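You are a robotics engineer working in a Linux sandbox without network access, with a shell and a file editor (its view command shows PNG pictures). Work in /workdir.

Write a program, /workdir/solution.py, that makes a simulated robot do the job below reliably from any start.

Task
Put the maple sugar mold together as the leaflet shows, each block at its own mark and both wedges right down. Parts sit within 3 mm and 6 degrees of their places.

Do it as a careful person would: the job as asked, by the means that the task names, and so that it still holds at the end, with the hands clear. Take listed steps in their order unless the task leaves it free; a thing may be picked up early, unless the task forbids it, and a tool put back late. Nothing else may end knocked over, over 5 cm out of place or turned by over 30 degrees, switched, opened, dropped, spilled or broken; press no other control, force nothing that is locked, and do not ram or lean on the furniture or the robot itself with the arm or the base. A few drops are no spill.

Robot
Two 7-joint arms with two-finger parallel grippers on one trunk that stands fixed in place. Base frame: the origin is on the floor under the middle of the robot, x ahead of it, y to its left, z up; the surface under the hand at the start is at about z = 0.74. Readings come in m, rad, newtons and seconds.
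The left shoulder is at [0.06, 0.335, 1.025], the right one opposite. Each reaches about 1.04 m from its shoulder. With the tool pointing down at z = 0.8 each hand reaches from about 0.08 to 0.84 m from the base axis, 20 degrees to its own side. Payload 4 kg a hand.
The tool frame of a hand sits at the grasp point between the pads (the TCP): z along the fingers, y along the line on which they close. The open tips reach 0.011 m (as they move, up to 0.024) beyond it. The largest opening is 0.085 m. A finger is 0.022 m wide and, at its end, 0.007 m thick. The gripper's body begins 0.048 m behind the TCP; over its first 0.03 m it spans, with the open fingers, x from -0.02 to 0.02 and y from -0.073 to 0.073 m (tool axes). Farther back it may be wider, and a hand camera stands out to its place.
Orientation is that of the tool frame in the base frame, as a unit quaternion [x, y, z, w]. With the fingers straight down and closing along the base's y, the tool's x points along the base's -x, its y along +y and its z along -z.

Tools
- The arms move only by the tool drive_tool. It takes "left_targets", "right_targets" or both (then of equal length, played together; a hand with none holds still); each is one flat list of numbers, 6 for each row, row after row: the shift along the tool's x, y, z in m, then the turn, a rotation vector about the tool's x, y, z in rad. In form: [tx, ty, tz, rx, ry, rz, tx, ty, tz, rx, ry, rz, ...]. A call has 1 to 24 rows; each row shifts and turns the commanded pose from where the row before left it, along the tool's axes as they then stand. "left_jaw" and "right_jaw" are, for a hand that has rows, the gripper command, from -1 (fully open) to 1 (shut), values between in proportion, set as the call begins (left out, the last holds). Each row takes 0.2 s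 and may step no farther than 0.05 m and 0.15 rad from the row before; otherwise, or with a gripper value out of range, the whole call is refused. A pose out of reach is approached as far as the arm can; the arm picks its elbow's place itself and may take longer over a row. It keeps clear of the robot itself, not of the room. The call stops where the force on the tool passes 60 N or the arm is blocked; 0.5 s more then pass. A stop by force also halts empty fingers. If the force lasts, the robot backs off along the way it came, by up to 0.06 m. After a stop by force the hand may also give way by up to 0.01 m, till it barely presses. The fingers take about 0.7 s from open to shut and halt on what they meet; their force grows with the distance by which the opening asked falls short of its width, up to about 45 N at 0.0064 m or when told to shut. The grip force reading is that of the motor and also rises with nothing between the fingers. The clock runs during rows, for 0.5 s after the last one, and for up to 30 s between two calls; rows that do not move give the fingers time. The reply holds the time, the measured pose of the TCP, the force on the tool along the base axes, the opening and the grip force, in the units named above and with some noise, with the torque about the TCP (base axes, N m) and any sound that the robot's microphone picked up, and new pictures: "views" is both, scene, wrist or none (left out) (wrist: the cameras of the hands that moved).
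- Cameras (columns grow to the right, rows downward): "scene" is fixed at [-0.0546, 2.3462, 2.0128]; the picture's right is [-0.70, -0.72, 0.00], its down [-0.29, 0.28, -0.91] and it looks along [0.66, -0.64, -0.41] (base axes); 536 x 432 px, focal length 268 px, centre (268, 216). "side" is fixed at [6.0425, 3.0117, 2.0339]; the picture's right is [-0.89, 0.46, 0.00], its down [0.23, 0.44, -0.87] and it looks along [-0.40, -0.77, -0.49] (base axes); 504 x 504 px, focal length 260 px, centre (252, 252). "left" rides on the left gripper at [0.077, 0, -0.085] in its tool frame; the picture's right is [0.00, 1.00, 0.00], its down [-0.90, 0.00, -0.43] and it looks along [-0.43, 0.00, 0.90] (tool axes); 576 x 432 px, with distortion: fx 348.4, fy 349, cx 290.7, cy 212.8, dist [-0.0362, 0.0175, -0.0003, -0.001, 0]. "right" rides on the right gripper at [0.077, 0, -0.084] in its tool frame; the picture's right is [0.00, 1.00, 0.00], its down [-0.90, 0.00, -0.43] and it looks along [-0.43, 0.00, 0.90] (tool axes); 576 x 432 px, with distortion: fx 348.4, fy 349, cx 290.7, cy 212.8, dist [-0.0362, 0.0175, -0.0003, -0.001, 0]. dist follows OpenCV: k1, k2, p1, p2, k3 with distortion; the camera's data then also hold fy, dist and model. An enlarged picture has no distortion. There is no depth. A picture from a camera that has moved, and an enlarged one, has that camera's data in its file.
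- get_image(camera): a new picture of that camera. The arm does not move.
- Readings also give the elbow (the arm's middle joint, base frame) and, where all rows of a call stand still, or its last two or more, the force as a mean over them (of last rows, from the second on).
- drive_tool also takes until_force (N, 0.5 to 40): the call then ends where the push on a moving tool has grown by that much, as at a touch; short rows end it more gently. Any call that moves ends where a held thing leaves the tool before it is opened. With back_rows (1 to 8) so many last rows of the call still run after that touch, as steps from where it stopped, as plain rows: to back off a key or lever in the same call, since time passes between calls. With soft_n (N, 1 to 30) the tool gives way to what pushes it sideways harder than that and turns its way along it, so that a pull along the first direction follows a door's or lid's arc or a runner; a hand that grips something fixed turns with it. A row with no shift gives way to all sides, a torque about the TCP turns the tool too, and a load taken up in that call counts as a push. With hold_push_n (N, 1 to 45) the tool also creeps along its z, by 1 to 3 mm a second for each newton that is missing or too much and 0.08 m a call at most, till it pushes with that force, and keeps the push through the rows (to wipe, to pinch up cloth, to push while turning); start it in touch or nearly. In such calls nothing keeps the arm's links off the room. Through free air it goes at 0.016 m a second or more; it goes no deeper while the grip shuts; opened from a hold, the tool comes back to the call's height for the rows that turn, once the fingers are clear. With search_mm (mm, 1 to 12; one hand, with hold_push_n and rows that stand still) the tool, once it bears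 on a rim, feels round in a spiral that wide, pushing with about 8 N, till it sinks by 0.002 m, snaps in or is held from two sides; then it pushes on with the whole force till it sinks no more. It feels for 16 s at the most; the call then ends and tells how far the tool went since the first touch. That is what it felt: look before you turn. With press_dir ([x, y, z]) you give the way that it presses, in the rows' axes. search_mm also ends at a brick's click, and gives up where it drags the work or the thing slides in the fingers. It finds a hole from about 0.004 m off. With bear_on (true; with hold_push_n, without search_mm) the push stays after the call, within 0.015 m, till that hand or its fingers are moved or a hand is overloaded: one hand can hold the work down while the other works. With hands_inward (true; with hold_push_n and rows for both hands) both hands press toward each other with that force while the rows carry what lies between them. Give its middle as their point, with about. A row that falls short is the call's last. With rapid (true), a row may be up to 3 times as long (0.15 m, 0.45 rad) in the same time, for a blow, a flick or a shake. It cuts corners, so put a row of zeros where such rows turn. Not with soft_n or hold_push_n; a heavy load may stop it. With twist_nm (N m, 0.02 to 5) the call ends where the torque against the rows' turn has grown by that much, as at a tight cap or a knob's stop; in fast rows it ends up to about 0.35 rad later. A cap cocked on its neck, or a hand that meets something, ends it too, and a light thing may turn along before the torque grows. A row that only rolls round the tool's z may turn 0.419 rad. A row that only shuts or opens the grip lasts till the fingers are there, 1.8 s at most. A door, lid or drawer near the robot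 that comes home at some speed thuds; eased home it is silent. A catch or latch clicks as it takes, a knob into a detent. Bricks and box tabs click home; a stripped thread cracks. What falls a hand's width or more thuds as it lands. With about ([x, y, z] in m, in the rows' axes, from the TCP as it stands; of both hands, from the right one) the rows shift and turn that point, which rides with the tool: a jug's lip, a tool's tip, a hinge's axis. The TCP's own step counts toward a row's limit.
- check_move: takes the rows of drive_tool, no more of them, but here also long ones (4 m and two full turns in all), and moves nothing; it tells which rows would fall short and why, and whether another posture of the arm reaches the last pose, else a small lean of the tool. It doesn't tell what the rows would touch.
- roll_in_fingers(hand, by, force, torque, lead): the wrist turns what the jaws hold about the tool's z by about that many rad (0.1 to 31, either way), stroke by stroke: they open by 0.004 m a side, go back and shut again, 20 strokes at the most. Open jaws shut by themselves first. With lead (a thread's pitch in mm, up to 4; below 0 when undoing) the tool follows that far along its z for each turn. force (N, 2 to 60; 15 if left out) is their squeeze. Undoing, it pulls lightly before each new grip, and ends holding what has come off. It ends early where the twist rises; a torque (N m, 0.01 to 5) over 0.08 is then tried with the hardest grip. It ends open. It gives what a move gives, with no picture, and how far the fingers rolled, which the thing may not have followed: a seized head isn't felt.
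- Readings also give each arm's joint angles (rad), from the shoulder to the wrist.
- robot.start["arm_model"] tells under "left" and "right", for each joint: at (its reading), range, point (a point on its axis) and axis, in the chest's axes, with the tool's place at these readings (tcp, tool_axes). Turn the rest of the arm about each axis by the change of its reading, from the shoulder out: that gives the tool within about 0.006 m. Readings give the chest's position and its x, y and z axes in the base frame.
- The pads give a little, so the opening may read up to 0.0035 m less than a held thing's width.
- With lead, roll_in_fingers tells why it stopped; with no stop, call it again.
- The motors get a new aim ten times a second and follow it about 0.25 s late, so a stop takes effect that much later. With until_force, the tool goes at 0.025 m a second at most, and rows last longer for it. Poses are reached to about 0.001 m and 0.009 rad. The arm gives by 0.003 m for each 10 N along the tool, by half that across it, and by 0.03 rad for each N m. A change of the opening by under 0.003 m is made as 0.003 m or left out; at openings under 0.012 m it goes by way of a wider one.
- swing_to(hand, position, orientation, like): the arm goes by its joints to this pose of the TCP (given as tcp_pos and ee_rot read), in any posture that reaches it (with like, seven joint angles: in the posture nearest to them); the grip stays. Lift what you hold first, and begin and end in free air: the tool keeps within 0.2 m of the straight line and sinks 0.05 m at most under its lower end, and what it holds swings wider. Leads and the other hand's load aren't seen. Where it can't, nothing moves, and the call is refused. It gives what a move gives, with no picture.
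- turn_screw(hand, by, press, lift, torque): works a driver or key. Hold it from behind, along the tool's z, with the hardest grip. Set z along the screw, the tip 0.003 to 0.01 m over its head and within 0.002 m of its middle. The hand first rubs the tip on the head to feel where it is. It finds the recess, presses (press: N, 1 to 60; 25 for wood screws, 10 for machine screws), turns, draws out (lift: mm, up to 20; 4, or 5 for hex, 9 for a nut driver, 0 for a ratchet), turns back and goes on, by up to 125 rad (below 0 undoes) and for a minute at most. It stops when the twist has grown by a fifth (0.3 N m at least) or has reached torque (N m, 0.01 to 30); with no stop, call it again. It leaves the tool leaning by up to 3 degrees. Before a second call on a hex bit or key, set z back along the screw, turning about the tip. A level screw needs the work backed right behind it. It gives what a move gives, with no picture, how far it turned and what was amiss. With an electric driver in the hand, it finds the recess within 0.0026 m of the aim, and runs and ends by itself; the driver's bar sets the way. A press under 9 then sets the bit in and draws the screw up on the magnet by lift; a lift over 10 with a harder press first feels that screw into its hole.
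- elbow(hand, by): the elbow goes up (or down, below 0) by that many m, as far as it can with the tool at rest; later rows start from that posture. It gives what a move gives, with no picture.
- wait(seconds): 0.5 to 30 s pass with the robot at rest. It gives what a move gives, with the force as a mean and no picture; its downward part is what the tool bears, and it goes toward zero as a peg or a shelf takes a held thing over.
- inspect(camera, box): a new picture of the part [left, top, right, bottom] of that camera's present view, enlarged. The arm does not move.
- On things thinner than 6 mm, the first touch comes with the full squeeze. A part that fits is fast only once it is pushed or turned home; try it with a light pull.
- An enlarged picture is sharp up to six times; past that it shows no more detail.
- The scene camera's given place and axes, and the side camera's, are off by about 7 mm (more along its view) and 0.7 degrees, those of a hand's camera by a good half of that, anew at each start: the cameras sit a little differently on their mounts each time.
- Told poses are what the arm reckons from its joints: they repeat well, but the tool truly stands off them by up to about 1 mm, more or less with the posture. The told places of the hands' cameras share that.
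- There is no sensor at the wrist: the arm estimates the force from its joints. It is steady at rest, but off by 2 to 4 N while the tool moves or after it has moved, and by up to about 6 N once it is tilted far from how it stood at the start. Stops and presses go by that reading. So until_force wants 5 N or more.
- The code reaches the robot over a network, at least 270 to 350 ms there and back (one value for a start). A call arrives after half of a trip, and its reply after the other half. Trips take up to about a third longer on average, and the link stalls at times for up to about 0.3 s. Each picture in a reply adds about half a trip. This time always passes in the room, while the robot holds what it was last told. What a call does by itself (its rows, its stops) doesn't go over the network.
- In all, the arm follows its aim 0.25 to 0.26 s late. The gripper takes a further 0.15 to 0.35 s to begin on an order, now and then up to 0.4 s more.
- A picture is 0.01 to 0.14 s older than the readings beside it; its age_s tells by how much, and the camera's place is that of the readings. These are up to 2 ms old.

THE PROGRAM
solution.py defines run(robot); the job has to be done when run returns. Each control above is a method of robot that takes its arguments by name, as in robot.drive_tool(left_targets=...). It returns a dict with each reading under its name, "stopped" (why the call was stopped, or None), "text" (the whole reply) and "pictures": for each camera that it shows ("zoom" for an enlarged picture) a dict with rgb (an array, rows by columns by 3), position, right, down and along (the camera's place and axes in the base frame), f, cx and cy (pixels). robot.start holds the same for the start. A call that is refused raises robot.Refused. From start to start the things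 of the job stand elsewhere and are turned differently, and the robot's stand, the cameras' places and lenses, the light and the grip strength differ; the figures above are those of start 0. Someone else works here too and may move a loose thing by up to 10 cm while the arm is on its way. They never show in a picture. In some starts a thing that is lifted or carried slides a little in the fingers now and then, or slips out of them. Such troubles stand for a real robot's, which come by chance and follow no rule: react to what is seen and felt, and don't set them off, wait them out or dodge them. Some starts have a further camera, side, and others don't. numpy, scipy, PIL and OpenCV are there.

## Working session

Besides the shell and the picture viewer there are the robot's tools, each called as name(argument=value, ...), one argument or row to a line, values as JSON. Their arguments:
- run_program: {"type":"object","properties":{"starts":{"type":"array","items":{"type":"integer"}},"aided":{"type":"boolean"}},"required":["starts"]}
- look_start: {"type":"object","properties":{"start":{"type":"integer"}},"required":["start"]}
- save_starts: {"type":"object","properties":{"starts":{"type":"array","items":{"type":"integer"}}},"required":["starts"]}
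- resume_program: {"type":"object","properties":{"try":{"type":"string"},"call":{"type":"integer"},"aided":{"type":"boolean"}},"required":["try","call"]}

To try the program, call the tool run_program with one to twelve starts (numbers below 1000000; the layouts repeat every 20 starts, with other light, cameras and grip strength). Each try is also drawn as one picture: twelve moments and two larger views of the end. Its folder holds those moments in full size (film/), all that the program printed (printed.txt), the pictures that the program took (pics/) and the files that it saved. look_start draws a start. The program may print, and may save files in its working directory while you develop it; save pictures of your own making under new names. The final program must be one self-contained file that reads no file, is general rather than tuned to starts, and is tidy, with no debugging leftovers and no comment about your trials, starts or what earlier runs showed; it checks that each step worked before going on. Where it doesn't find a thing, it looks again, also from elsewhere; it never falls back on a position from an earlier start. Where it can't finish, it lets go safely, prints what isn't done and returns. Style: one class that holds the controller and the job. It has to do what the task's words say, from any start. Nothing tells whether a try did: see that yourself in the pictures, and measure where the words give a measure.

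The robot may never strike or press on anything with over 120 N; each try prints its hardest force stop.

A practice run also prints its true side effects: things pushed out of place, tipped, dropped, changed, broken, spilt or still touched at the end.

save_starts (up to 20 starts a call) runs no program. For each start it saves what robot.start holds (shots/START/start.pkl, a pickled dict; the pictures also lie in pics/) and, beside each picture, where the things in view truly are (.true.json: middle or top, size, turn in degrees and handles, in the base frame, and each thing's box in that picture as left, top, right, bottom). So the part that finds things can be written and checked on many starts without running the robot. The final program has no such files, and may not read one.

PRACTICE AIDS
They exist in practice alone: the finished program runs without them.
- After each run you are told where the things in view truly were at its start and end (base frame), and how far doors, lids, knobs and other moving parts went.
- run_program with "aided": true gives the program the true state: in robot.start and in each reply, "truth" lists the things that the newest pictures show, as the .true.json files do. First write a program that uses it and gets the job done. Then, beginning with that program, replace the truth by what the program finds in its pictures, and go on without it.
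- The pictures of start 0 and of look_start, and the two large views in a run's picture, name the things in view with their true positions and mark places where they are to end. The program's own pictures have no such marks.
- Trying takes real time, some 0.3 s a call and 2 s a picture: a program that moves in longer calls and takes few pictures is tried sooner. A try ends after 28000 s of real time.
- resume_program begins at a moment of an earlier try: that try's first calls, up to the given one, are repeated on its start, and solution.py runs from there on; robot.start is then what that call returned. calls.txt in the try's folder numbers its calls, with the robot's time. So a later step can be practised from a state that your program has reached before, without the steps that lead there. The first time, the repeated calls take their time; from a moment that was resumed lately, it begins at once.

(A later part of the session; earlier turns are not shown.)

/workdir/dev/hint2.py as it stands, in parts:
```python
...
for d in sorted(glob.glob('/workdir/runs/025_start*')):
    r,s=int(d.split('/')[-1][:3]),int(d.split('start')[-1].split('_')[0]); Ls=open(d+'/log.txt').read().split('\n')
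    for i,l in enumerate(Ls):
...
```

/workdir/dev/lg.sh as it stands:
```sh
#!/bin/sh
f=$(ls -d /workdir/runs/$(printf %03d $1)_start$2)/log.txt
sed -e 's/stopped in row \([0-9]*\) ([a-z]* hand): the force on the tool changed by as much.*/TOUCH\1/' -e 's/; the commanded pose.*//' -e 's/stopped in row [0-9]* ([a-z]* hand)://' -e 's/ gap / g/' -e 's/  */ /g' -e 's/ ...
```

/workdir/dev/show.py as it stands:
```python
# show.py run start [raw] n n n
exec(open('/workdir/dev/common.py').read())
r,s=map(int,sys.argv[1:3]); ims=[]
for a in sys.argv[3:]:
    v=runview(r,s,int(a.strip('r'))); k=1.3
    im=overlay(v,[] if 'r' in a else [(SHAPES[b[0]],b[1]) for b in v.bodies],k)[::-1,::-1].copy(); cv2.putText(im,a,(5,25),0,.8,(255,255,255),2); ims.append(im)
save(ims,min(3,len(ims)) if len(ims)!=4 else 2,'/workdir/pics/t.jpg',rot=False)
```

run_program(
  starts=[108,109,111,112,113,114,115,118],
)

```text
start 108: the program ran to its end; ended at 986 s after 591 calls; force stops 0; side effects: none; picture: runs/027_start108/film.png
truly, at the start (base frame, m): mold base middle [0.573, 0.054, 0.771], turned -174.0 degrees; tree block middle [0.553, -0.329, 0.76], turned -96.0 degrees; heart block middle [0.568, -0.132, 0.758], turned -106.0 degrees; star block middle [0.547, -0.246, 0.76], turned -90.0 degrees; divider middle [0.678, -0.199, 0.783], turned -92.0 degrees; divider middle [0.676, -0.259, 0.783], turned -92.0 degrees; divider middle [0.674, -0.319, 0.783], turned -92.0 degrees; mold side middle [0.533, 0.379, 0.773], turned -91.0 degrees; yoke middle [0.735, 0.474, 0.768], turned 117.0 degrees; wedge middle [0.709, 0.409, 0.781], turned -91.0 degrees; mold side middle [0.585, 0.377, 0.773], turned 89.0 degrees; yoke middle [0.676, 0.224, 0.768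], turned -43.0 degrees; wedge middle [0.707, 0.339, 0.781], turned -91.0 degrees; mold frame board middle [0.623, 0.376, 0.76], turned -91.0 degrees; mold print board middle [0.631, -0.258, 0.752], turned -92.0 degrees; sugar mold leaflet middle [0.903, -0.081, 0.873], turned -97.0 degrees
truly, at the end (base frame, m): mold base middle [0.538, 0.002, 0.771], turned -172.0 degrees; tree block middle [0.596, 0.008, 0.767], turned -172.0 degrees; heart block middle [0.539, -0.001, 0.767], turned -172.0 degrees; star block middle [0.481, -0.008, 0.767], turned -172.0 degrees; divider middle [0.452, -0.013, 0.788], turned -172.0 degrees; divider middle [0.567, 0.003, 0.788], turned -172.0 degrees; divider middle [0.51, -0.005, 0.788], turned -172.0 degrees; mold side middle [0.543, -0.037, 0.78], turned 8.0 degrees; yoke middle [0.425, -0.012, 0.793], turned -172.0 degrees; wedge middle [0.643, 0.064, 0.804], turned 7.0 degrees; mold side middle [0.533, 0.036, 0.78], turned -172.0 degrees; yoke middle [0.65, 0.018, 0.793], turned -172.0 degrees; wedge middle [0.419, 0.034, 0.804], turned -172.0 degrees; mold frame board middle [0.623, 0.376, 0.76], turned -91.0 degrees; mold print board middle [0.631, -0.258, 0.752], turned -92.0 degrees; battery charger middle [0.51, 0.83, 0.89], turned 90.0 degrees
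Setback: the base is not where it was.
DROP yoke
Setback: the yoke slipped out of the left hand.
The mold is put together.
seated 12 t 986.2 cpu 63 rail 0.30 edge 0.64

start 109: the program ran to its end; ended at 1196 s after 691 calls; force stops 0; side effects: none; picture: runs/027_start109/film.png
truly, at the start (base frame, m): mold base middle [0.669, -0.018, 0.771], turned 163.0 degrees; tree block middle [0.525, -0.383, 0.749], turned 110.0 degrees; heart block middle [0.553, -0.202, 0.757], turned 96.0 degrees; star block middle [0.574, -0.273, 0.76], turned -114.0 degrees; divider middle [0.714, -0.237, 0.783], turned -85.0 degrees; divider middle [0.718, -0.296, 0.783], turned -85.0 degrees; divider middle [0.723, -0.356, 0.783], turned -85.0 degrees; mold side middle [0.58, 0.309, 0.773], turned -92.0 degrees; yoke middle [0.743, 0.432, 0.768], turned 150.0 degrees; wedge middle [0.757, 0.337, 0.781], turned -92.0 degrees; mold side middle [0.632, 0.307, 0.773], turned 88.0 degrees; yoke middle [0.75, 0.151, 0.768], turned -124.0 degrees; wedge middle [0.754, 0.267, 0.781], turned -92.0 degrees; mold frame board middle [0.67, 0.305, 0.76], turned -92.0 degrees; mold print board middle [0.674, -0.3, 0.752], turned -85.0 degrees
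truly, at the end (base frame, m): mold base middle [0.531, 0.045, 0.771], turned 165.0 degrees; tree block middle [0.587, 0.027, 0.767], turned 165.0 degrees; heart block middle [0.53, 0.042, 0.767], turned 165.0 degrees; star block middle [0.474, 0.057, 0.767], turned 165.0 degrees; divider middle [0.447, 0.065, 0.788], turned -15.0 degrees; divider middle [0.503, 0.05, 0.788], turned -15.0 degrees; divider middle [0.559, 0.035, 0.788], turned -15.0 degrees; mold side middle [0.54, 0.078, 0.78], turned 165.0 degrees; yoke middle [0.641, 0.018, 0.793], turned 164.0 degrees; wedge middle [0.653, 0.062, 0.804], turned -16.0 degrees; mold side middle [0.521, 0.007, 0.78], turned -15.0 degrees; yoke middle [0.422, 0.075, 0.793], turned 164.0 degrees; wedge middle [0.435, 0.12, 0.804], turned 164.0 degrees; battery charger middle [0.56, 0.78, 0.89], turned 90.0 degrees; mold frame board middle [0.67, 0.305, 0.76], turned -92.0 degrees; mold print board middle [0.674, -0.3, 0.752], turned -85.0 degrees
Setback: the heart is not where it was.
DROP yoke
Setback: the yoke slipped out of the left hand.
DROP yoke
Setback: the yoke slipped out of the right hand.
DROP yoke
Setback: the yoke slipped out of the right hand.
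The mold is put together.
seated 12 t 1196.1 cpu 78 rail 0.26 edge 0.60

start 111: the program ran to its end; ended at 1312 s after 782 calls; force stops 0; side effects: none; picture: runs/027_start111/film.png
truly, at the start (base frame, m): mold base middle [0.667, 0.031, 0.771], turned 103.0 degrees; tree block middle [0.557, -0.329, 0.76], turned -90.0 degrees; heart block middle [0.557, -0.181, 0.76], turned -90.0 degrees; star block middle [0.529, -0.257, 0.76], turned -7.0 degrees; divider middle [0.66, -0.195, 0.783], turned -90.0 degrees; divider middle [0.66, -0.255, 0.783], turned -90.0 degrees; divider middle [0.66, -0.315, 0.783], turned -90.0 degrees; mold side middle [0.535, 0.35, 0.773], turned -90.0 degrees; yoke middle [0.719, 0.464, 0.768], turned -123.0 degrees; mold side middle [0.584, 0.379, 0.773], turned 90.0 degrees; yoke middle [0.689, 0.231, 0.768], turned -87.0 degrees; wedge middle [0.71, 0.315, 0.781], turned -90.0 degrees; mold print board middle [0.615, -0.255, 0.752], turned -90.0 degrees; mold frame board middle [0.625, 0.35, 0.76], turned -90.0 degrees
truly, at the end (base frame, m): mold base middle [0.489, 0.028, 0.771], turned 101.0 degrees; tree block middle [0.497, -0.029, 0.767], turned 101.0 degrees; heart block middle [0.486, 0.028, 0.767], turned 101.0 degrees; star block middle [0.476, 0.085, 0.767], turned 101.0 degrees; divider middle [0.482, 0.056, 0.788], turned -80.0 degrees; divider middle [0.47, 0.113, 0.788], turned -80.0 degrees; divider middle [0.493, 0.0, 0.788], turned -79.0 degrees; mold side middle [0.45, 0.021, 0.78], turned -79.0 degrees; yoke middle [0.512, -0.083, 0.793], turned 101.0 degrees; wedge middle [0.557, -0.074, 0.804], turned 99.0 degrees; mold side middle [0.523, 0.034, 0.78], turned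 101.0 degrees; yoke middle [0.469, 0.139, 0.793], turned 101.0 degrees; wedge middle [0.515, 0.148, 0.804], turned -79.0 degrees; mold frame board middle [0.625, 0.35, 0.76], turned -90.0 degrees; mold print board middle [0.615, -0.255, 0.752], turned -90.0 degrees; battery charger middle [0.51, 0.83, 0.89], turned 90.0 degrees
DROP side
Setback: the side slipped out of the left hand.
DROP divider
Setback: the divider slipped out of the right hand.
Setback: the yoke slipped out of the left hand.
DROP yoke
Setback: the yoke slipped out of the left hand.
The mold is put together.
seated 12 t 1311.8 cpu 85 rail 0.31 edge 0.64

start 112: the program ran to its end; ended at 941 s after 565 calls; force stops 0; side effects: none; picture: runs/027_start112/film.png
truly, at the start (base frame, m): mold base middle [0.62, -0.034, 0.771], turned -11.0 degrees; tree block middle [0.461, -0.334, 0.749], turned -117.0 degrees; heart block middle [0.589, -0.199, 0.76], turned -65.0 degrees; star block middle [0.559, -0.311, 0.76], turned -87.0 degrees; divider middle [0.658, -0.246, 0.783], turned -87.0 degrees; divider middle [0.662, -0.306, 0.783], turned -87.0 degrees; divider middle [0.665, -0.366, 0.783], turned -87.0 degrees; mold side middle [0.544, 0.298, 0.773], turned -89.0 degrees; yoke middle [0.718, 0.45, 0.762], turned -130.0 degrees; wedge middle [0.718, 0.335, 0.781], turned -89.0 degrees; mold side middle [0.596, 0.299, 0.773], turned 91.0 degrees; yoke middle [0.703, 0.195, 0.768], turned -106.0 degrees; wedge middle [0.719, 0.265, 0.781], turned -89.0 degrees; mold print board middle [0.617, -0.308, 0.752], turned -87.0 degrees; mold frame board middle [0.634, 0.299, 0.76], turned -89.0 degrees
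truly, at the end (base frame, m): mold base middle [0.53, 0.054, 0.771], turned -15.0 degrees; tree block middle [0.475, 0.072, 0.767], turned -16.0 degrees; heart block middle [0.531, 0.057, 0.767], turned -15.0 degrees; star block middle [0.587, 0.041, 0.767], turned -15.0 degrees; divider middle [0.615, 0.034, 0.788], turned -15.0 degrees; divider middle [0.559, 0.049, 0.788], turned -16.0 degrees; divider middle [0.503, 0.065, 0.788], turned -15.0 degrees; mold side middle [0.541, 0.092, 0.78], turned 165.0 degrees; yoke middle [0.421, 0.083, 0.793], turned -15.0 degrees; wedge middle [0.626, -0.022, 0.804], turned 165.0 degrees; mold side middle [0.521, 0.021, 0.78], turned -16.0 degrees; yoke middle [0.639, 0.022, 0.793], turned -15.0 degrees; wedge middle [0.408, 0.038, 0.804], turned 165.0 degrees; mold print board middle [0.617, -0.308, 0.752], turned -87.0 degrees; mold frame board middle [0.633, 0.299, 0.76], turned -89.0 degrees; battery charger middle [0.51, 0.78, 0.89], turned 90.0 degrees
Setback: the star slipped out of the right hand.
DROP divider
Setback: the divider slipped out of the right hand.
The mold is put together.
seated 12 t 941.1 cpu 61 rail 0.32 edge 0.62

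start 113: the program ran to its end; ended at 968 s after 560 calls; force stops 0; side effects: none; picture: runs/027_start113/film.png
truly, at the start (base frame, m): mold base middle [0.539, -0.063, 0.771], turned 26.0 degrees; tree block middle [0.423, -0.433, 0.755], turned -126.0 degrees; heart block middle [0.501, -0.273, 0.76], turned -91.0 degrees; star block middle [0.5, -0.347, 0.76], turned -91.0 degrees; divider middle [0.604, -0.288, 0.783], turned -91.0 degrees; divider middle [0.603, -0.348, 0.783], turned -91.0 degrees; divider middle [0.602, -0.408, 0.783], turned -91.0 degrees; mold side middle [0.48, 0.251, 0.773], turned -91.0 degrees; yoke middle [0.635, 0.375, 0.768], turned -131.0 degrees; wedge middle [0.656, 0.282, 0.781], turned -91.0 degrees; mold side middle [0.532, 0.25, 0.773], turned 89.0 degrees; yoke middle [0.628, 0.142, 0.773], turned 61.0 degrees; wedge middle [0.654, 0.212, 0.781], turned -91.0 degrees; mold print board middle [0.558, -0.347, 0.752], turned -91.0 degrees; mold frame board middle [0.57, 0.249, 0.76], turned -91.0 degrees
truly, at the end (base frame, m): mold base middle [0.484, -0.059, 0.771], turned 26.0 degrees; tree block middle [0.431, -0.081, 0.767], turned 26.0 degrees; heart block middle [0.483, -0.056, 0.767], turned 26.0 degrees; star block middle [0.536, -0.031, 0.767], turned 26.0 degrees; divider middle [0.458, -0.068, 0.788], turned 26.0 degrees; divider middle [0.51, -0.044, 0.788], turned -154.0 degrees; divider middle [0.562, -0.019, 0.788], turned -154.0 degrees; mold side middle [0.467, -0.023, 0.78], turned -154.0 degrees; yoke middle [0.587, -0.011, 0.793], turned 26.0 degrees; wedge middle [0.404, -0.15, 0.804], turned -154.0 degrees; mold side middle [0.5, -0.09, 0.78], turned 26.0 degrees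; yoke middle [0.384, -0.109, 0.793], turned 26.0 degrees; wedge middle [0.608, -0.053, 0.804], turned -154.0 degrees; mold print board middle [0.558, -0.347, 0.752], turned -91.0 degrees; battery charger middle [0.46, 0.73, 0.89], turned 90.0 degrees; mold frame board middle [0.57, 0.249, 0.76], turned -91.0 degrees
DROP yoke
Setback: the yoke slipped out of the left hand.
The mold is put together.
seated 12 t 967.5 cpu 58 rail 0.31 edge 0.56

start 114: the program ran to its end; ended at 2901 s after 1478 calls; force stops 0; side effects: none; picture: runs/027_start114/film.png
truly, at the start (base frame, m): mold base middle [0.667, -0.025, 0.771], turned 145.0 degrees; tree block middle [0.607, -0.381, 0.76], turned -90.0 degrees; heart block middle [0.611, -0.21, 0.76], turned 94.0 degrees; star block middle [0.55, -0.297, 0.757], turned -3.0 degrees; divider middle [0.709, -0.247, 0.783], turned -90.0 degrees; divider middle [0.71, -0.307, 0.783], turned -90.0 degrees; divider middle [0.71, -0.367, 0.783], turned -90.0 degrees; mold side middle [0.594, 0.344, 0.773], turned -97.0 degrees; yoke middle [0.749, 0.417, 0.773], turned 101.0 degrees; wedge middle [0.772, 0.359, 0.781], turned -97.0 degrees; mold side middle [0.646, 0.338, 0.773], turned 83.0 degrees; yoke middle [0.697, 0.259, 0.773], turned -7.0 degrees; wedge middle [0.764, 0.289, 0.781], turned -97.0 degrees; mold frame board middle [0.683, 0.334, 0.76], turned -97.0 degrees; mold print board middle [0.665, -0.307, 0.752], turned -90.0 degrees
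truly, at the end (base frame, m): mold base middle [0.525, 0.041, 0.771], turned 145.0 degrees; tree block middle [0.572, 0.005, 0.767], turned 145.0 degrees; heart block middle [0.524, 0.038, 0.767], turned 145.0 degrees; divider middle [0.501, 0.055, 0.788], turned -35.0 degrees; divider middle [0.548, 0.022, 0.788], turned -35.0 degrees; divider middle [0.453, 0.088, 0.788], turned -35.0 degrees; mold side middle [0.545, 0.069, 0.78], turned 145.0 degrees; yoke middle [0.431, 0.045, 0.798], turned 135.0 degrees; wedge middle [0.772, 0.359, 0.781], turned -97.0 degrees; mold side middle [0.503, 0.008, 0.78], turned -34.0 degrees; yoke middle [0.62, -0.022, 0.793], turned 145.0 degrees; wedge middle [0.764, 0.289, 0.781], turned -97.0 degrees; mold print board middle [0.665, -0.307, 0.752], turned -90.0 degrees; battery charger middle [0.56, 0.78, 0.89], turned 90.0 degrees; mold frame board middle [0.683, 0.334, 0.76], turned -97.0 degrees
Setback: the yoke slipped out of the left hand.
DROP yoke
Setback: the yoke slipped out of the left hand.
Setback: the yoke cannot be made out in the hand.
Setback: the yoke slipped out of the left hand.
DROP yoke
Setback: the yoke slipped out of the right hand.
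Setback: no part for the star-end yoke is to be seen.
Setback: the yoke is not where it was.
Setback: no part for the star-end yoke is to be seen.
Setback: no part for the star-end yoke is to be seen.
Setback: the yoke is not where it was.
Setback: no part for the star-end yoke is to be seen.
Setback: no part for the star-end yoke is to be seen.
Setback: no part for the star-end yoke is to be seen.
Setback: the yoke is not where it was.
Not done: star-end yoke, tree-end wedge, star-end wedge.
seated 9 t 2900.8 cpu 573 rail 0.20 edge 0.60

start 115: the program ran to its end; ended at 952 s after 548 calls; force stops 0; side effects: none; picture: runs/027_start115/film.png
truly, at the start (base frame, m): mold base middle [0.534, -0.014, 0.771], turned 13.0 degrees; tree block middle [0.494, -0.387, 0.76], turned -82.0 degrees; heart block middle [0.46, -0.22, 0.76], turned -129.0 degrees; star block middle [0.483, -0.314, 0.76], turned -82.0 degrees; divider middle [0.577, -0.24, 0.783], turned -82.0 degrees; divider middle [0.585, -0.3, 0.783], turned -82.0 degrees; divider middle [0.594, -0.359, 0.783], turned -82.0 degrees; mold side middle [0.483, 0.3, 0.773], turned -90.0 degrees; yoke middle [0.628, 0.425, 0.768], turned -13.0 degrees; wedge middle [0.658, 0.336, 0.781], turned -90.0 degrees; mold side middle [0.535, 0.3, 0.773], turned 90.0 degrees; yoke middle [0.589, 0.179, 0.768], turned 166.0 degrees; wedge middle [0.658, 0.266, 0.781], turned -90.0 degrees; mold frame board middle [0.573, 0.301, 0.76], turned -90.0 degrees; mold print board middle [0.541, -0.306, 0.752], turned -82.0 degrees; sugar mold leaflet middle [0.814, 0.09, 0.873], turned -88.0 degrees
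truly, at the end (base frame, m): mold base middle [0.508, 0.005, 0.771], turned 9.0 degrees; tree block middle [0.451, -0.002, 0.767], turned 9.0 degrees; heart block middle [0.508, 0.008, 0.767], turned 9.0 degrees; star block middle [0.565, 0.017, 0.767], turned 9.0 degrees; divider middle [0.594, 0.022, 0.788], turned 9.0 degrees; divider middle [0.536, 0.013, 0.788], turned 9.0 degrees; divider middle [0.479, 0.003, 0.788], turned -171.0 degrees; mold side middle [0.514, -0.028, 0.78], turned 9.0 degrees; yoke middle [0.62, 0.022, 0.793], turned 10.0 degrees; wedge middle [0.405, -0.06, 0.804], turned -170.0 degrees; mold side middle [0.502, 0.044, 0.78], turned -171.0 degrees; yoke middle [0.397, -0.014, 0.793], turned 10.0 degrees; wedge middle [0.628, -0.024, 0.804], turned -169.0 degrees; mold print board middle [0.541, -0.306, 0.752], turned -82.0 degrees; mold frame board middle [0.573, 0.301, 0.76], turned -90.0 degrees; battery charger middle [0.46, 0.78, 0.89], turned 90.0 degrees
The mold is put together.
seated 12 t 952.0 cpu 59 rail 0.22 edge 0.60

start 118: the program ran to its end; ended at 1810 s after 1052 calls; force stops 0; side effects: none; picture: runs/027_start118/film.png
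truly, at the start (base frame, m): mold base middle [0.519, -0.066, 0.771], turned 93.0 degrees; tree block middle [0.463, -0.436, 0.76], turned -28.0 degrees; heart block middle [0.489, -0.263, 0.76], turned 118.0 degrees; star block middle [0.495, -0.357, 0.76], turned -93.0 degrees; divider middle [0.6, -0.302, 0.783], turned -93.0 degrees; divider middle [0.598, -0.362, 0.783], turned -93.0 degrees; divider middle [0.595, -0.421, 0.783], turned -93.0 degrees; mold side middle [0.485, 0.25, 0.773], turned -90.0 degrees; yoke middle [0.597, 0.322, 0.773], turned 0.0 degrees; wedge middle [0.66, 0.285, 0.781], turned -90.0 degrees; mold side middle [0.537, 0.25, 0.773], turned 90.0 degrees; yoke middle [0.643, 0.094, 0.768], turned -3.0 degrees; wedge middle [0.66, 0.215, 0.781], turned -90.0 degrees; mold frame board middle [0.575, 0.25, 0.76], turned -90.0 degrees; mold print board middle [0.553, -0.36, 0.752], turned -93.0 degrees; sugar mold leaflet middle [0.837, -0.108, 0.873], turned -94.0 degrees
truly, at the end (base frame, m): mold base middle [0.409, -0.067, 0.771], turned 92.0 degrees; tree block middle [0.408, -0.124, 0.767], turned 92.0 degrees; heart block middle [0.406, -0.067, 0.767], turned 92.0 degrees; star block middle [0.404, -0.009, 0.767], turned 92.0 degrees; divider middle [0.402, 0.02, 0.788], turned -88.0 degrees; divider middle [0.405, -0.038, 0.788], turned -87.0 degrees; divider middle [0.407, -0.096, 0.788], turned -88.0 degrees; mold side middle [0.443, -0.065, 0.78], turned 92.0 degrees; yoke middle [0.419, -0.179, 0.805], turned 92.0 degrees; wedge middle [0.625, -0.106, 0.769], turned 122.0 degrees; mold side middle [0.369, -0.069, 0.78], turned -88.0 degrees; yoke middle [0.406, 0.047, 0.793], turned 92.0 degrees; wedge middle [0.452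, 0.048, 0.804], turned -88.0 degrees; mold print board middle [0.553, -0.36, 0.752], turned -93.0 degrees; battery charger middle [0.46, 0.73, 0.89], turned 90.0 degrees; lamp battery middle [0.63, 0.67, 0.881], turned -86.0 degrees
DROP yoke
Setback: the yoke slipped out of the left hand.
Setback: the tree-end yoke is out of its seat.
Setback: the tree-end yoke is out of its seat.
Setback: the tree-end yoke is out of its seat.
Setback: the tree-end yoke is out of its seat.
Setback: the tree-end yoke is out of its seat.
Setback: the tree-end yoke is out of its seat.
Setback: the tree-end yoke is out of its seat.
Setback: the tree-end yoke is out of its seat.
Setback: the tree-end yoke is out of its seat.
Setback: the tree-end yoke is out of its seat.
Setback: the tree-end yoke is out of its seat.
Setback: the tree-end yoke is out of its seat.
Not done: tree-end wedge.
seated 11 t 1809.4 cpu 130 rail 0.27 edge 0.55
```

```bash
cd /workdir && dev/lg.sh 27 118 | grep -v -E "CHECK " | awk '/SEATED star-end wedge|SEATED tree-end yoke/{f=1} f' | grep -v "drive.* q " | cut -c1-170 | head -120
```

```text
SEATED tree-end yoke
CHECKPOINT 426
CHOOSE yoke left ['star-end yoke'] cost 1.83 tip [0. -48. 36.5] dir [0. -0. -1.] w 22 [44. 32.] lean [6. 0.] of 800 2.1s
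 pic 87 left
 see yoke 0.92 301 n3 [-0.23 0.7 -1.08 -0.51 -0.23 -0.14]
 drive t704 l 4 err [-0.22 0.36 0.06 0.08 -0.17 0.2 ] F [0.1 -0.4 -1.8] g43.5 
 pic 88 left
 see yoke 0.90 300 n1 [0.14 0.14 0.12 0. 0.08 -0. ]
 drive t706 l 1 err [-0.38 -0.07 0.24 -0.08 -0.25 0.2 ] F [0.1 -0.3 -1.8] g43.5 
 drive t709 l 8 err [0.02 0.37 -0.18 0.08 -0.25 0.2 ] F [1.7 -1.1 -0.3] g43.5 uf9 
 drive t711 l 1 err [0.12 -0.11 -0.15 0. 0.21 0.1 ] F [0.9 -1.7 -0.8] g22.0 
 drive t712 l 2 err [0.09 -0.38 0.08 -0. 0. 0.07] F [0.1 -2.2 -2.5] g22.0 
 pic 89 left
 see yoke 0.93 220 n1 [-0.17 0.06 0.83 -0.02 -0.11 0.09]
CHECKPOINT 441
CHOOSE yoke left ['star-end yoke'] cost 0.42 tip [0.36 -48.17 35.48] dir [-0. 0. -1.] w 22 [32.] lean [0.] of 1 0.0s
 pic 90 left
 see yoke 0.91 219 n1 [-0.27 0.15 0.22 -0.13 0.54 -0.21]
 see base 0.83 990 n3 [-0.09 -0.27 0.07 0.07 0.04 -0.03] side 0.79 174 side 0.92 93
 offset [0.81 0.71 43.44] [2.19 1.4 45.2 ]
 drive t722 l 1 err [-0.36 0.59 -0.26 -0.12 0.02 0.07] F [1.3 -1.4 -0.9] g22.0 
 pic 91 left
 see yoke 0.85 219 n1 [-0.03 -0.02 0.03 0.03 0.08 -0. ]
 see base 0.83 827 n3 [-0.17 -0.05 -0.25 -0. 0. -0. ] side 0.77 161 side 0.93 70
 offset [0.09 0.99 32.13] [0.52 1.16 32.57]
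 drive t725 l 1 err [-0.19 0.52 0.01 -0.09 0.1 0.08] F [0.2 -2.5 -0.8] g22.0 
 drive t730 l 24 err [0.09 -0.3 1.3 -0.09 0.1 0.08] F [1.3 -2.1 -0.1] g22.0 uf10 
 drive t734 l 15 err [0.13 0.52 2.01 -0.2 0.1 0.08] F [1.6 -1.1 -0.2] g22.0 uf10 
 pic 92 left
 see yoke 0.87 219 n1 [0.1 0.06 0.02 0.1 -0.06 0.02]
 see base 0.81 611 n3 [0.5 0. 0.62 0.06 -0. 0.02] side 0.68 123 side 0.96 61
 offset [-0.05 1.2 11.37] [0.43 1.34 11.65]
 drive t737 l 1 err [0.28 -0.12 1.43 -0.03 0.15 -0.32] F [0.7 -2.5 0.1] g22.0 
 drive t743 l 24 err [-0.15 0.15 2.62 -0.02 0.04 -0.44] F [1.1 0.2 -0.3] g22.0 uf10 
 drive t746 l 13 err [-0.01 -0.04 9.33 -0.02 0.04 -0.44] F [1. -0.3 -1.5] g22.0 uf10 TOUCH13
 pic 93 left
 see yoke 0.85 218 n1 [-0.16 -0.18 0.38 -0.18 0.27 0.04]
 see base 0.83 547 n3 [-0.32 0.02 0.19 -0.02 -0.01 0.04] side 0.66 99 side 0.97 57
 offset [-0.58 -0.44 5.22] [0.25 -0.07 6.09]
 drive t750 l 1 err [0.19 0.12 0.06 -0.18 0.32 0.18] F [-0.1 -0.2 -0.3] g22.0 
 pic 94 left
 see yoke 0.89 219 n1 [-0.07 -0.08 0.07 -0.1 0.09 0.05]
 see base 0.84 601 n3 [0.09 -0.16 -0.19 0.02 0.02 -0.03] side 0.69 119 side 0.97 60
 offset [-0.69 -0.07 12.03] [0.25 0.36 13.09]
 drive t753 l 1 err [-0.09 0.38 0.41 0.17 -0.06 0.38] F [0.5 -1.3 -0.8] g22.0 
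 drive t758 l 24 err [-0.02 -0.05 1.71 0.17 -0.05 0.26] F [0.4 -2.7 -0.9] g22.0 uf10 
 drive t762 l 13 err [0.92 0.26 3.51 -0.07 0.28 0.26] F [2.4 -1.7 3.4] g22.0 uf10 
 pic 95 left
 see yoke 0.84 213 n1 [-2.21 -0.39 2.04 -0.64 2.73 -0.09]
 see base 0.83 499 n3 [0.1 0.04 0.15 -0.02 0.01 0.04] side 0.64 86 side 0.94 45
 offset [-0.7 -0.67 -2.3 ] [0.31 2.02 4.87]
 drive t765 l 2 err [-0.1 0.09 1.06 -0.15 -0.2 0.41] F [1.2 -1.2 -1.7] g22.0 
 pic 96 left
 see yoke 0.89 211 n1 [-0.66 -0.09 1.02 0.02 1.17 0.15]
 see base 0.82 574 n3 [-0.11 0.21 0.02 -0.03 0.03 0.03] side 0.64 110 side 0.95 49
 offset [-1.65 -0.31 12.66] [-0.45 0.67 14.96]
 drive t768 l 1 err [-0.19 -0.42 0.88 -0.17 -0.21 -0.04] F [1.8 -1.8 0. ] g22.0 
 drive t774 l 24 err [0.18 -0.35 1.87 0.17 -0.09 -0.14] F [1.1 -0.7 1.1] g22.0 uf10 
 drive t777 l 13 err [0.63 0.17 3.68 0.17 0.03 -0.14] F [-0.6 0.1 3.3] g22.0 uf10 
 pic 97 left
 see yoke 0.86 209 n1 [0.12 -0.09 0.56 -0.12 0.23 0.04]
 see base 0.85 503 n3 [0.16 0.02 0.1 0. -0.02 -0.06] side 0.65 80 side 0.93 51
 offset [0.08 -0.58 -0.76] [0.19 -0.23 0.26]
 drive t780 l 1 err [0.8 0.43 1.44 0.14 0.02 -0.11] F [1.5 0.4 0.9] g32.1 
 drive t782 l 6 err [0.2 0.01 1.61 -0.11 -0. -0. ] F [-0.1 -0.7 -0.7] g32.1 
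 pic 98 left
 see base 0.86 1232 n3 [-0.12 -0.01 -0.5 0. -0.04 -0.06] side 0.88 212 side 0.91 167
 check tar-end yoke True 0.85 301 [-22. -126.5 -0.7] [22.3 125.6 -0.6]
SEATED star-end yoke
CHECKPOINT 479
CHOOSE wedge left ['star-end wedge'] cost 1.33 tip [0. -0. 46.5] dir [0. -0. -1.] w 22 [44. 32.] lean [0. 0.] of 3992 0.1s
 pic 99 left
 see wedge 0.94 110 n2 [0.34 -0.58 0.92 -0.2 -0.09 -0.23]
 drive t792 l 4 err [-0.71 -0.45 1.73 0.27 -0.11 0.28] F [1.6 0.6 1.1] g44.0 
 drive t793 l 1 err [-0.61 -0.05 0.53 0.27 -0.11 0.28] F [0.2 -0.7 0.3] g44.0 
 pic 100 left
 see wedge 0.97 112 n1 [-0.39 0.11 -1.44 0.15 0.12 0.26]
 drive t796 l 1 err [0.26 0.71 0.97 -0.23 -0.24 0.02] F [1.4 -2.3 0.3] g44.0 
 drive t798 l 8 err [-0.43 0.01 -0.13 -0.23 -0.12 0.14] F [0.7 -0.3 0.1] g44.0 uf9 
 drive t800 l 1 err [-0.05 0.31 0.5 -0.18 -0.21 0.11] F [0.7 -0.5 0.5] g22.0 
 drive t802 l 5 err [-0.14 0.14 0.4 -0.15 -0.17 0.09] F [0.4 -0.8 -1.3] g22.0 
 pic 101 left
 see wedge 0.81 156 n1 [-0.55 0.07 -1.34 0.32 -0.02 -0.4 ]
CHECKPOINT 495
CHOOSE wedge left ['tree-end wedge'] cost 0.00 tip [-0.39 0.52 48.31] dir [0.01 0. -1. ] w 22 [32.] lean [1.] of 4 0.0s
 pic 102 left
 see wedge 0.84 156 n1 [1.01 0.04 1.37 0.08 -0.21 -0.2 ]
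 see base 0.81 1469 n2 [-0.02 0.12 0.09 -0.02 0.01 -0.03] yoke 0.92 245
 offset [0.45 0.22 59.53] [0.61 0.35 59.58]
 drive t812 l 2 err [-0.88 0.36 -0.45 0.29 -0.11 -0.35] F [0.9 -0.4 -0.3] g22.0 
 pic 103 left
 see wedge 0.85 156 n1 [0.23 0.18 0.61 0.3 0.29 -0.08]
 see base 0.82 1388 n2 [-0.08 -0.11 0.07 -0. -0.01 0.01] yoke 0.91 241
 offset [0.55 0.46 46.38] [1. 0.85 46.59]
 drive t815 l 1 err [0.23 0.7 0.6 0.01 0.29 0.19] F [1.4 -0.1 -0.3] g22.0 
 drive t821 l 24 err [0.3 -0.13 3.39 0.01 0.29 0.19] F [-0.5 1.8 5.7] g22.0 uf8 
 drive t824 l 16 err [4.84 -0.91 16.3 -0.43 -0.64 0.31] F [0.7 -0.1 0.9] g22.0 uf8 TOUCH14
 pic 104 left
 see wedge 0.77 146 n11 [1.07 0.4 1.23 0.52 -0.43 0.07]
SAID Setback: the tree-end yoke is out of its seat.
 at see_mold:1348 < sight:1634 < reached:1644 < insert:1660 < set_in:1673 < deliver:1594 < advance:1792 < build:1816
CHECKPOINT 508
RECOVER
 drive t840 r 6 err [-0.22 -0.76 -0.19 0.14 0.11 -0.18] F [-1.7 -2.1 1.3] g85.3 
 pic 105 right
 pic 106 right
 pic 107 right
 check ree-end yoke False 0.33 958 [-22.5 -129.1 -2.5] [22.3 123.4 -1.4]
STOCK 3s missing {} lost False table 0.7400
CHECKPOINT 524
CHOOSE wedge left ['tree-end wedge'] cost 0.09 tip [0.58 1.5 45.11] dir [-0.02 0. -1. ] w 22 [32.] lean [2.] of 4 0.0s
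 pic 108 left
 see wedge 0.77 162 n11 [-1.71 0.45 -0.06 0.56 2.01 0.46]
 see base 0.73 1527 n2 [0.99 0.19 -0.6 -0.08 -0.64 -0.05] yoke 0.55 181
 offset [0.2 0.61 56.96] [1.26 3.32 57.94]
 drive t873 l 2 err [0.15 0.68 0.08 0.2 0.12 0.13] F [0.2 -1.6 1.1] g22.0 
 pic 109 left
 see wedge 0.74 159 n11 [0.29 -0.19 -1.14 -1.12 0.76 0.47]
SAID Setback: the tree-end yoke is out of its seat.
 at see_mold:1348 < sight:1634 < insert:1655 < set_in:1673 < deliver:1594 < advance:1792 < build:1816
```

```bash
cd /workdir && grep -n "check .* False" runs/02[0-7]_*/log.txt | sed -e 's/  */ /g' -e 's#runs/##; s#/log.txt##' | cut -c1-130; grep -c "check .* True" runs/02[0-7]_*/log.txt | awk -F: '{s+=$2} END{print s" True"}'
```

```text
020_start6:633: check ter the star False 0.85 374 [-1.8 0.3 3. ] [-1.2 0.5 3.3]
020_start6:634: check er the heart False 0.81 445 [-1.2 0.5 2.5] [-1.1 0.6 2.7]
020_start6:642: check tar-end yoke False 0.73 807 [-1.6 -0.1 3. ] [-1.3 -0.1 3.1]
021_start28:1196: check tar-end yoke False 0.76 170 [ -24.7 -122.6 2.8] [ 20. 129.5 3.6]
021_start29:857: check ee-end wedge False 0.94 327 [1.5 0.3 2.1] [1.7 0.4 2.2]
025_start100:536: check ed-edge side False 0.86 257 [-269.3 -18.5 1.8] [270.9 18.6 2.8]
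025_start101:962: check in-edge side False 0.88 237 [-270.5 -19.2 0. ] [269.7 18.1 1.2]
025_start101:1086: check ter the tree False 0.77 384 [-1.7 0.1 2.2] [-1.2 0.2 2.3]
025_start101:1225: check star block False 0.43 807 [-47.4 -53.5 0.9] [55.3 49.1 1.7]
025_start101:1261: check er the heart False 0.80 523 [-0.5 -1.6 3.4] [ 0.4 -1.1 3.9]
025_start103:272: check ed-edge side False 0.84 482 [-270. -18.8 -0.8] [270.2 18.7 0.2]
025_start103:531: check tree block False 0.31 492 [-53.2 -48.9 -2.8] [49.2 53.6 -2.4]
025_start107:400: check in-edge side False 0.46 1872 [-270.2 -18.3 -0.2] [269.9 18.2 0.4]
027_start109:795: check ee-end wedge False 0.90 331 [1.4 0.2 2. ] [1.8 0.4 2.2]
027_start113:436: check in-edge side False 0.68 1435 [-270.9 -17.8 2. ] [269.2 18.8 2.6]
027_start114:575: check ed-edge side False 0.70 670 [-269.5 -18.8 2.9] [270.7 19.7 3.3]
027_start114:761: check star block False 0.36 437 [-47.5 -53. 0.2] [54.8 49.3 0.4]
027_start114:786: check star block False 0.39 480 [-47.4 -52.8 -0.6] [54.9 49.4 -0.3]
027_start114:818: check star block False 0.40 479 [-48.1 -53.6 -2.2] [54.2 48.7 -1.9]
027_start114:898: check star block False 0.37 485 [-47.5 -53. 0.6] [54.7 49.1 1.1]
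027_start114:930: check er the heart False 0.73 409 [-0.7 0. -4.4] [-0.6 0.1 -4.3]
027_start114:931: check star block False 0.41 505 [-48.1 -54.1 -1. ] [54.5 48.5 -0.3]
027_start114:980: check star block False 0.39 471 [-47.5 -52.7 0.4] [54.9 49.6 0.8]
027_start114:1014: check ter the star False 0.88 401 [-0.5 -1.4 -5.2] [ 0.1 -1.2 -5.1]
027_start114:1015: check star block False 0.33 468 [-51.9 -52.8 0.9] [50.4 49.4 1. ]
027_start114:1097: check star block False 0.34 446 [-54. -51.8 3.9] [48.5 50.8 4.1]
027_start114:1130: check er the heart False 0.87 353 [-1.3 -0.9 -4.1] [-0.8 -0.8 -4. ]
027_start114:1131: check star block False 0.29 474 [-53.4 -53.6 -0.9] [49.2 48.9 -0.4]
027_start114:1180: check star block False 0.33 393 [-48.2 -48.2 -0.8] [54.3 54.3 -0.5]
027_start114:1214: check ter the star False 0.86 360 [-0.8 -0.5 -4.4] [-0.2 -0.4 -4.3]
027_start114:1215: check star block False 0.32 407 [-51.7 -52.5 1.9] [50.2 49.5 2. ]
027_start114:1262: check star block False 0.28 420 [-54.3 -52.5 1.5] [48. 49.7 1.8]
027_start114:1294: check star block False 0.29 562 [-44.3 -53.9 -1.9] [58.1 48.4 -1.1]
027_start118:612: check ree-end yoke False 0.33 958 [ -22.5 -129.1 -2.5] [ 22.3 123.4 -1.4]
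027_start118:638: check ree-end yoke False 0.34 957 [ -22.6 -129.3 -2.7] [ 22.4 123.2 -1.7]
027_start118:663: check ree-end yoke False 0.36 1033 [ -24. -133.6 -3.3] [ 21.5 119.7 -0.1]
027_start118:749: check ree-end yoke False 0.34 1016 [ -22.1 -129. 7.5] [ 22.8 123.6 8.8]
027_start118:771: check ree-end yoke False 0.35 1018 [ -22.3 -128.8 9.5] [ 22.6 123.8 10.9]
027_start118:795: check ree-end yoke False 0.34 1088 [ -24.2 -133.5 2.2] [ 21.8 119.9 5.5]
027_start118:833: check ree-end yoke False 0.34 1014 [ -22. -129.3 7.7] [ 22.8 123.3 8.9]
027_start118:855: check ree-end yoke False 0.35 1016 [ -22. -128. 7.4] [ 22.8 124.5 8.6]
027_start118:881: check ree-end yoke False 0.39 949 [ -22.3 -133.1 -3.2] [ 22. 120. -0.1]
027_start118:906: check ree-end yoke False 0.34 964 [ -22.1 -131.1 -1.4] [ 22.2 121.1 -0.9]
027_start118:943: check ree-end yoke False 0.41 1223 [ -24.9 -125.8 3.3] [ 23. 126.9 3.7]
027_start118:965: check ree-end yoke False 0.40 1217 [ -24.6 -125.4 3.6] [ 22.9 127.2 3.9]
027_start118:989: check ree-end yoke False 0.36 943 [ -22.3 -132.4 -2.2] [ 22.2 120.3 -0.4]
027_start118:1025: check ree-end yoke False 0.40 1210 [ -24.4 -125.8 3.8] [ 22.6 126.8 4. ]
027_start118:1047: check ree-end yoke False 0.39 1217 [ -25. -126.1 2.7] [ 22.9 126.5 2.8]
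027_start118:1069: check ree-end yoke False 0.43 648 [ -22.1 -124.1 -1.9] [ 30.1 129.2 -1. ]
027_start118:1105: check ree-end yoke False 0.38 1219 [ -22.1 -125.5 4. ] [ 22.6 126.6 4.2]
666 True
```

```bash
cd /workdir && python dev/show.py 27 118 103 104 105r 106r 107r 108
```

```text
(no output)
```

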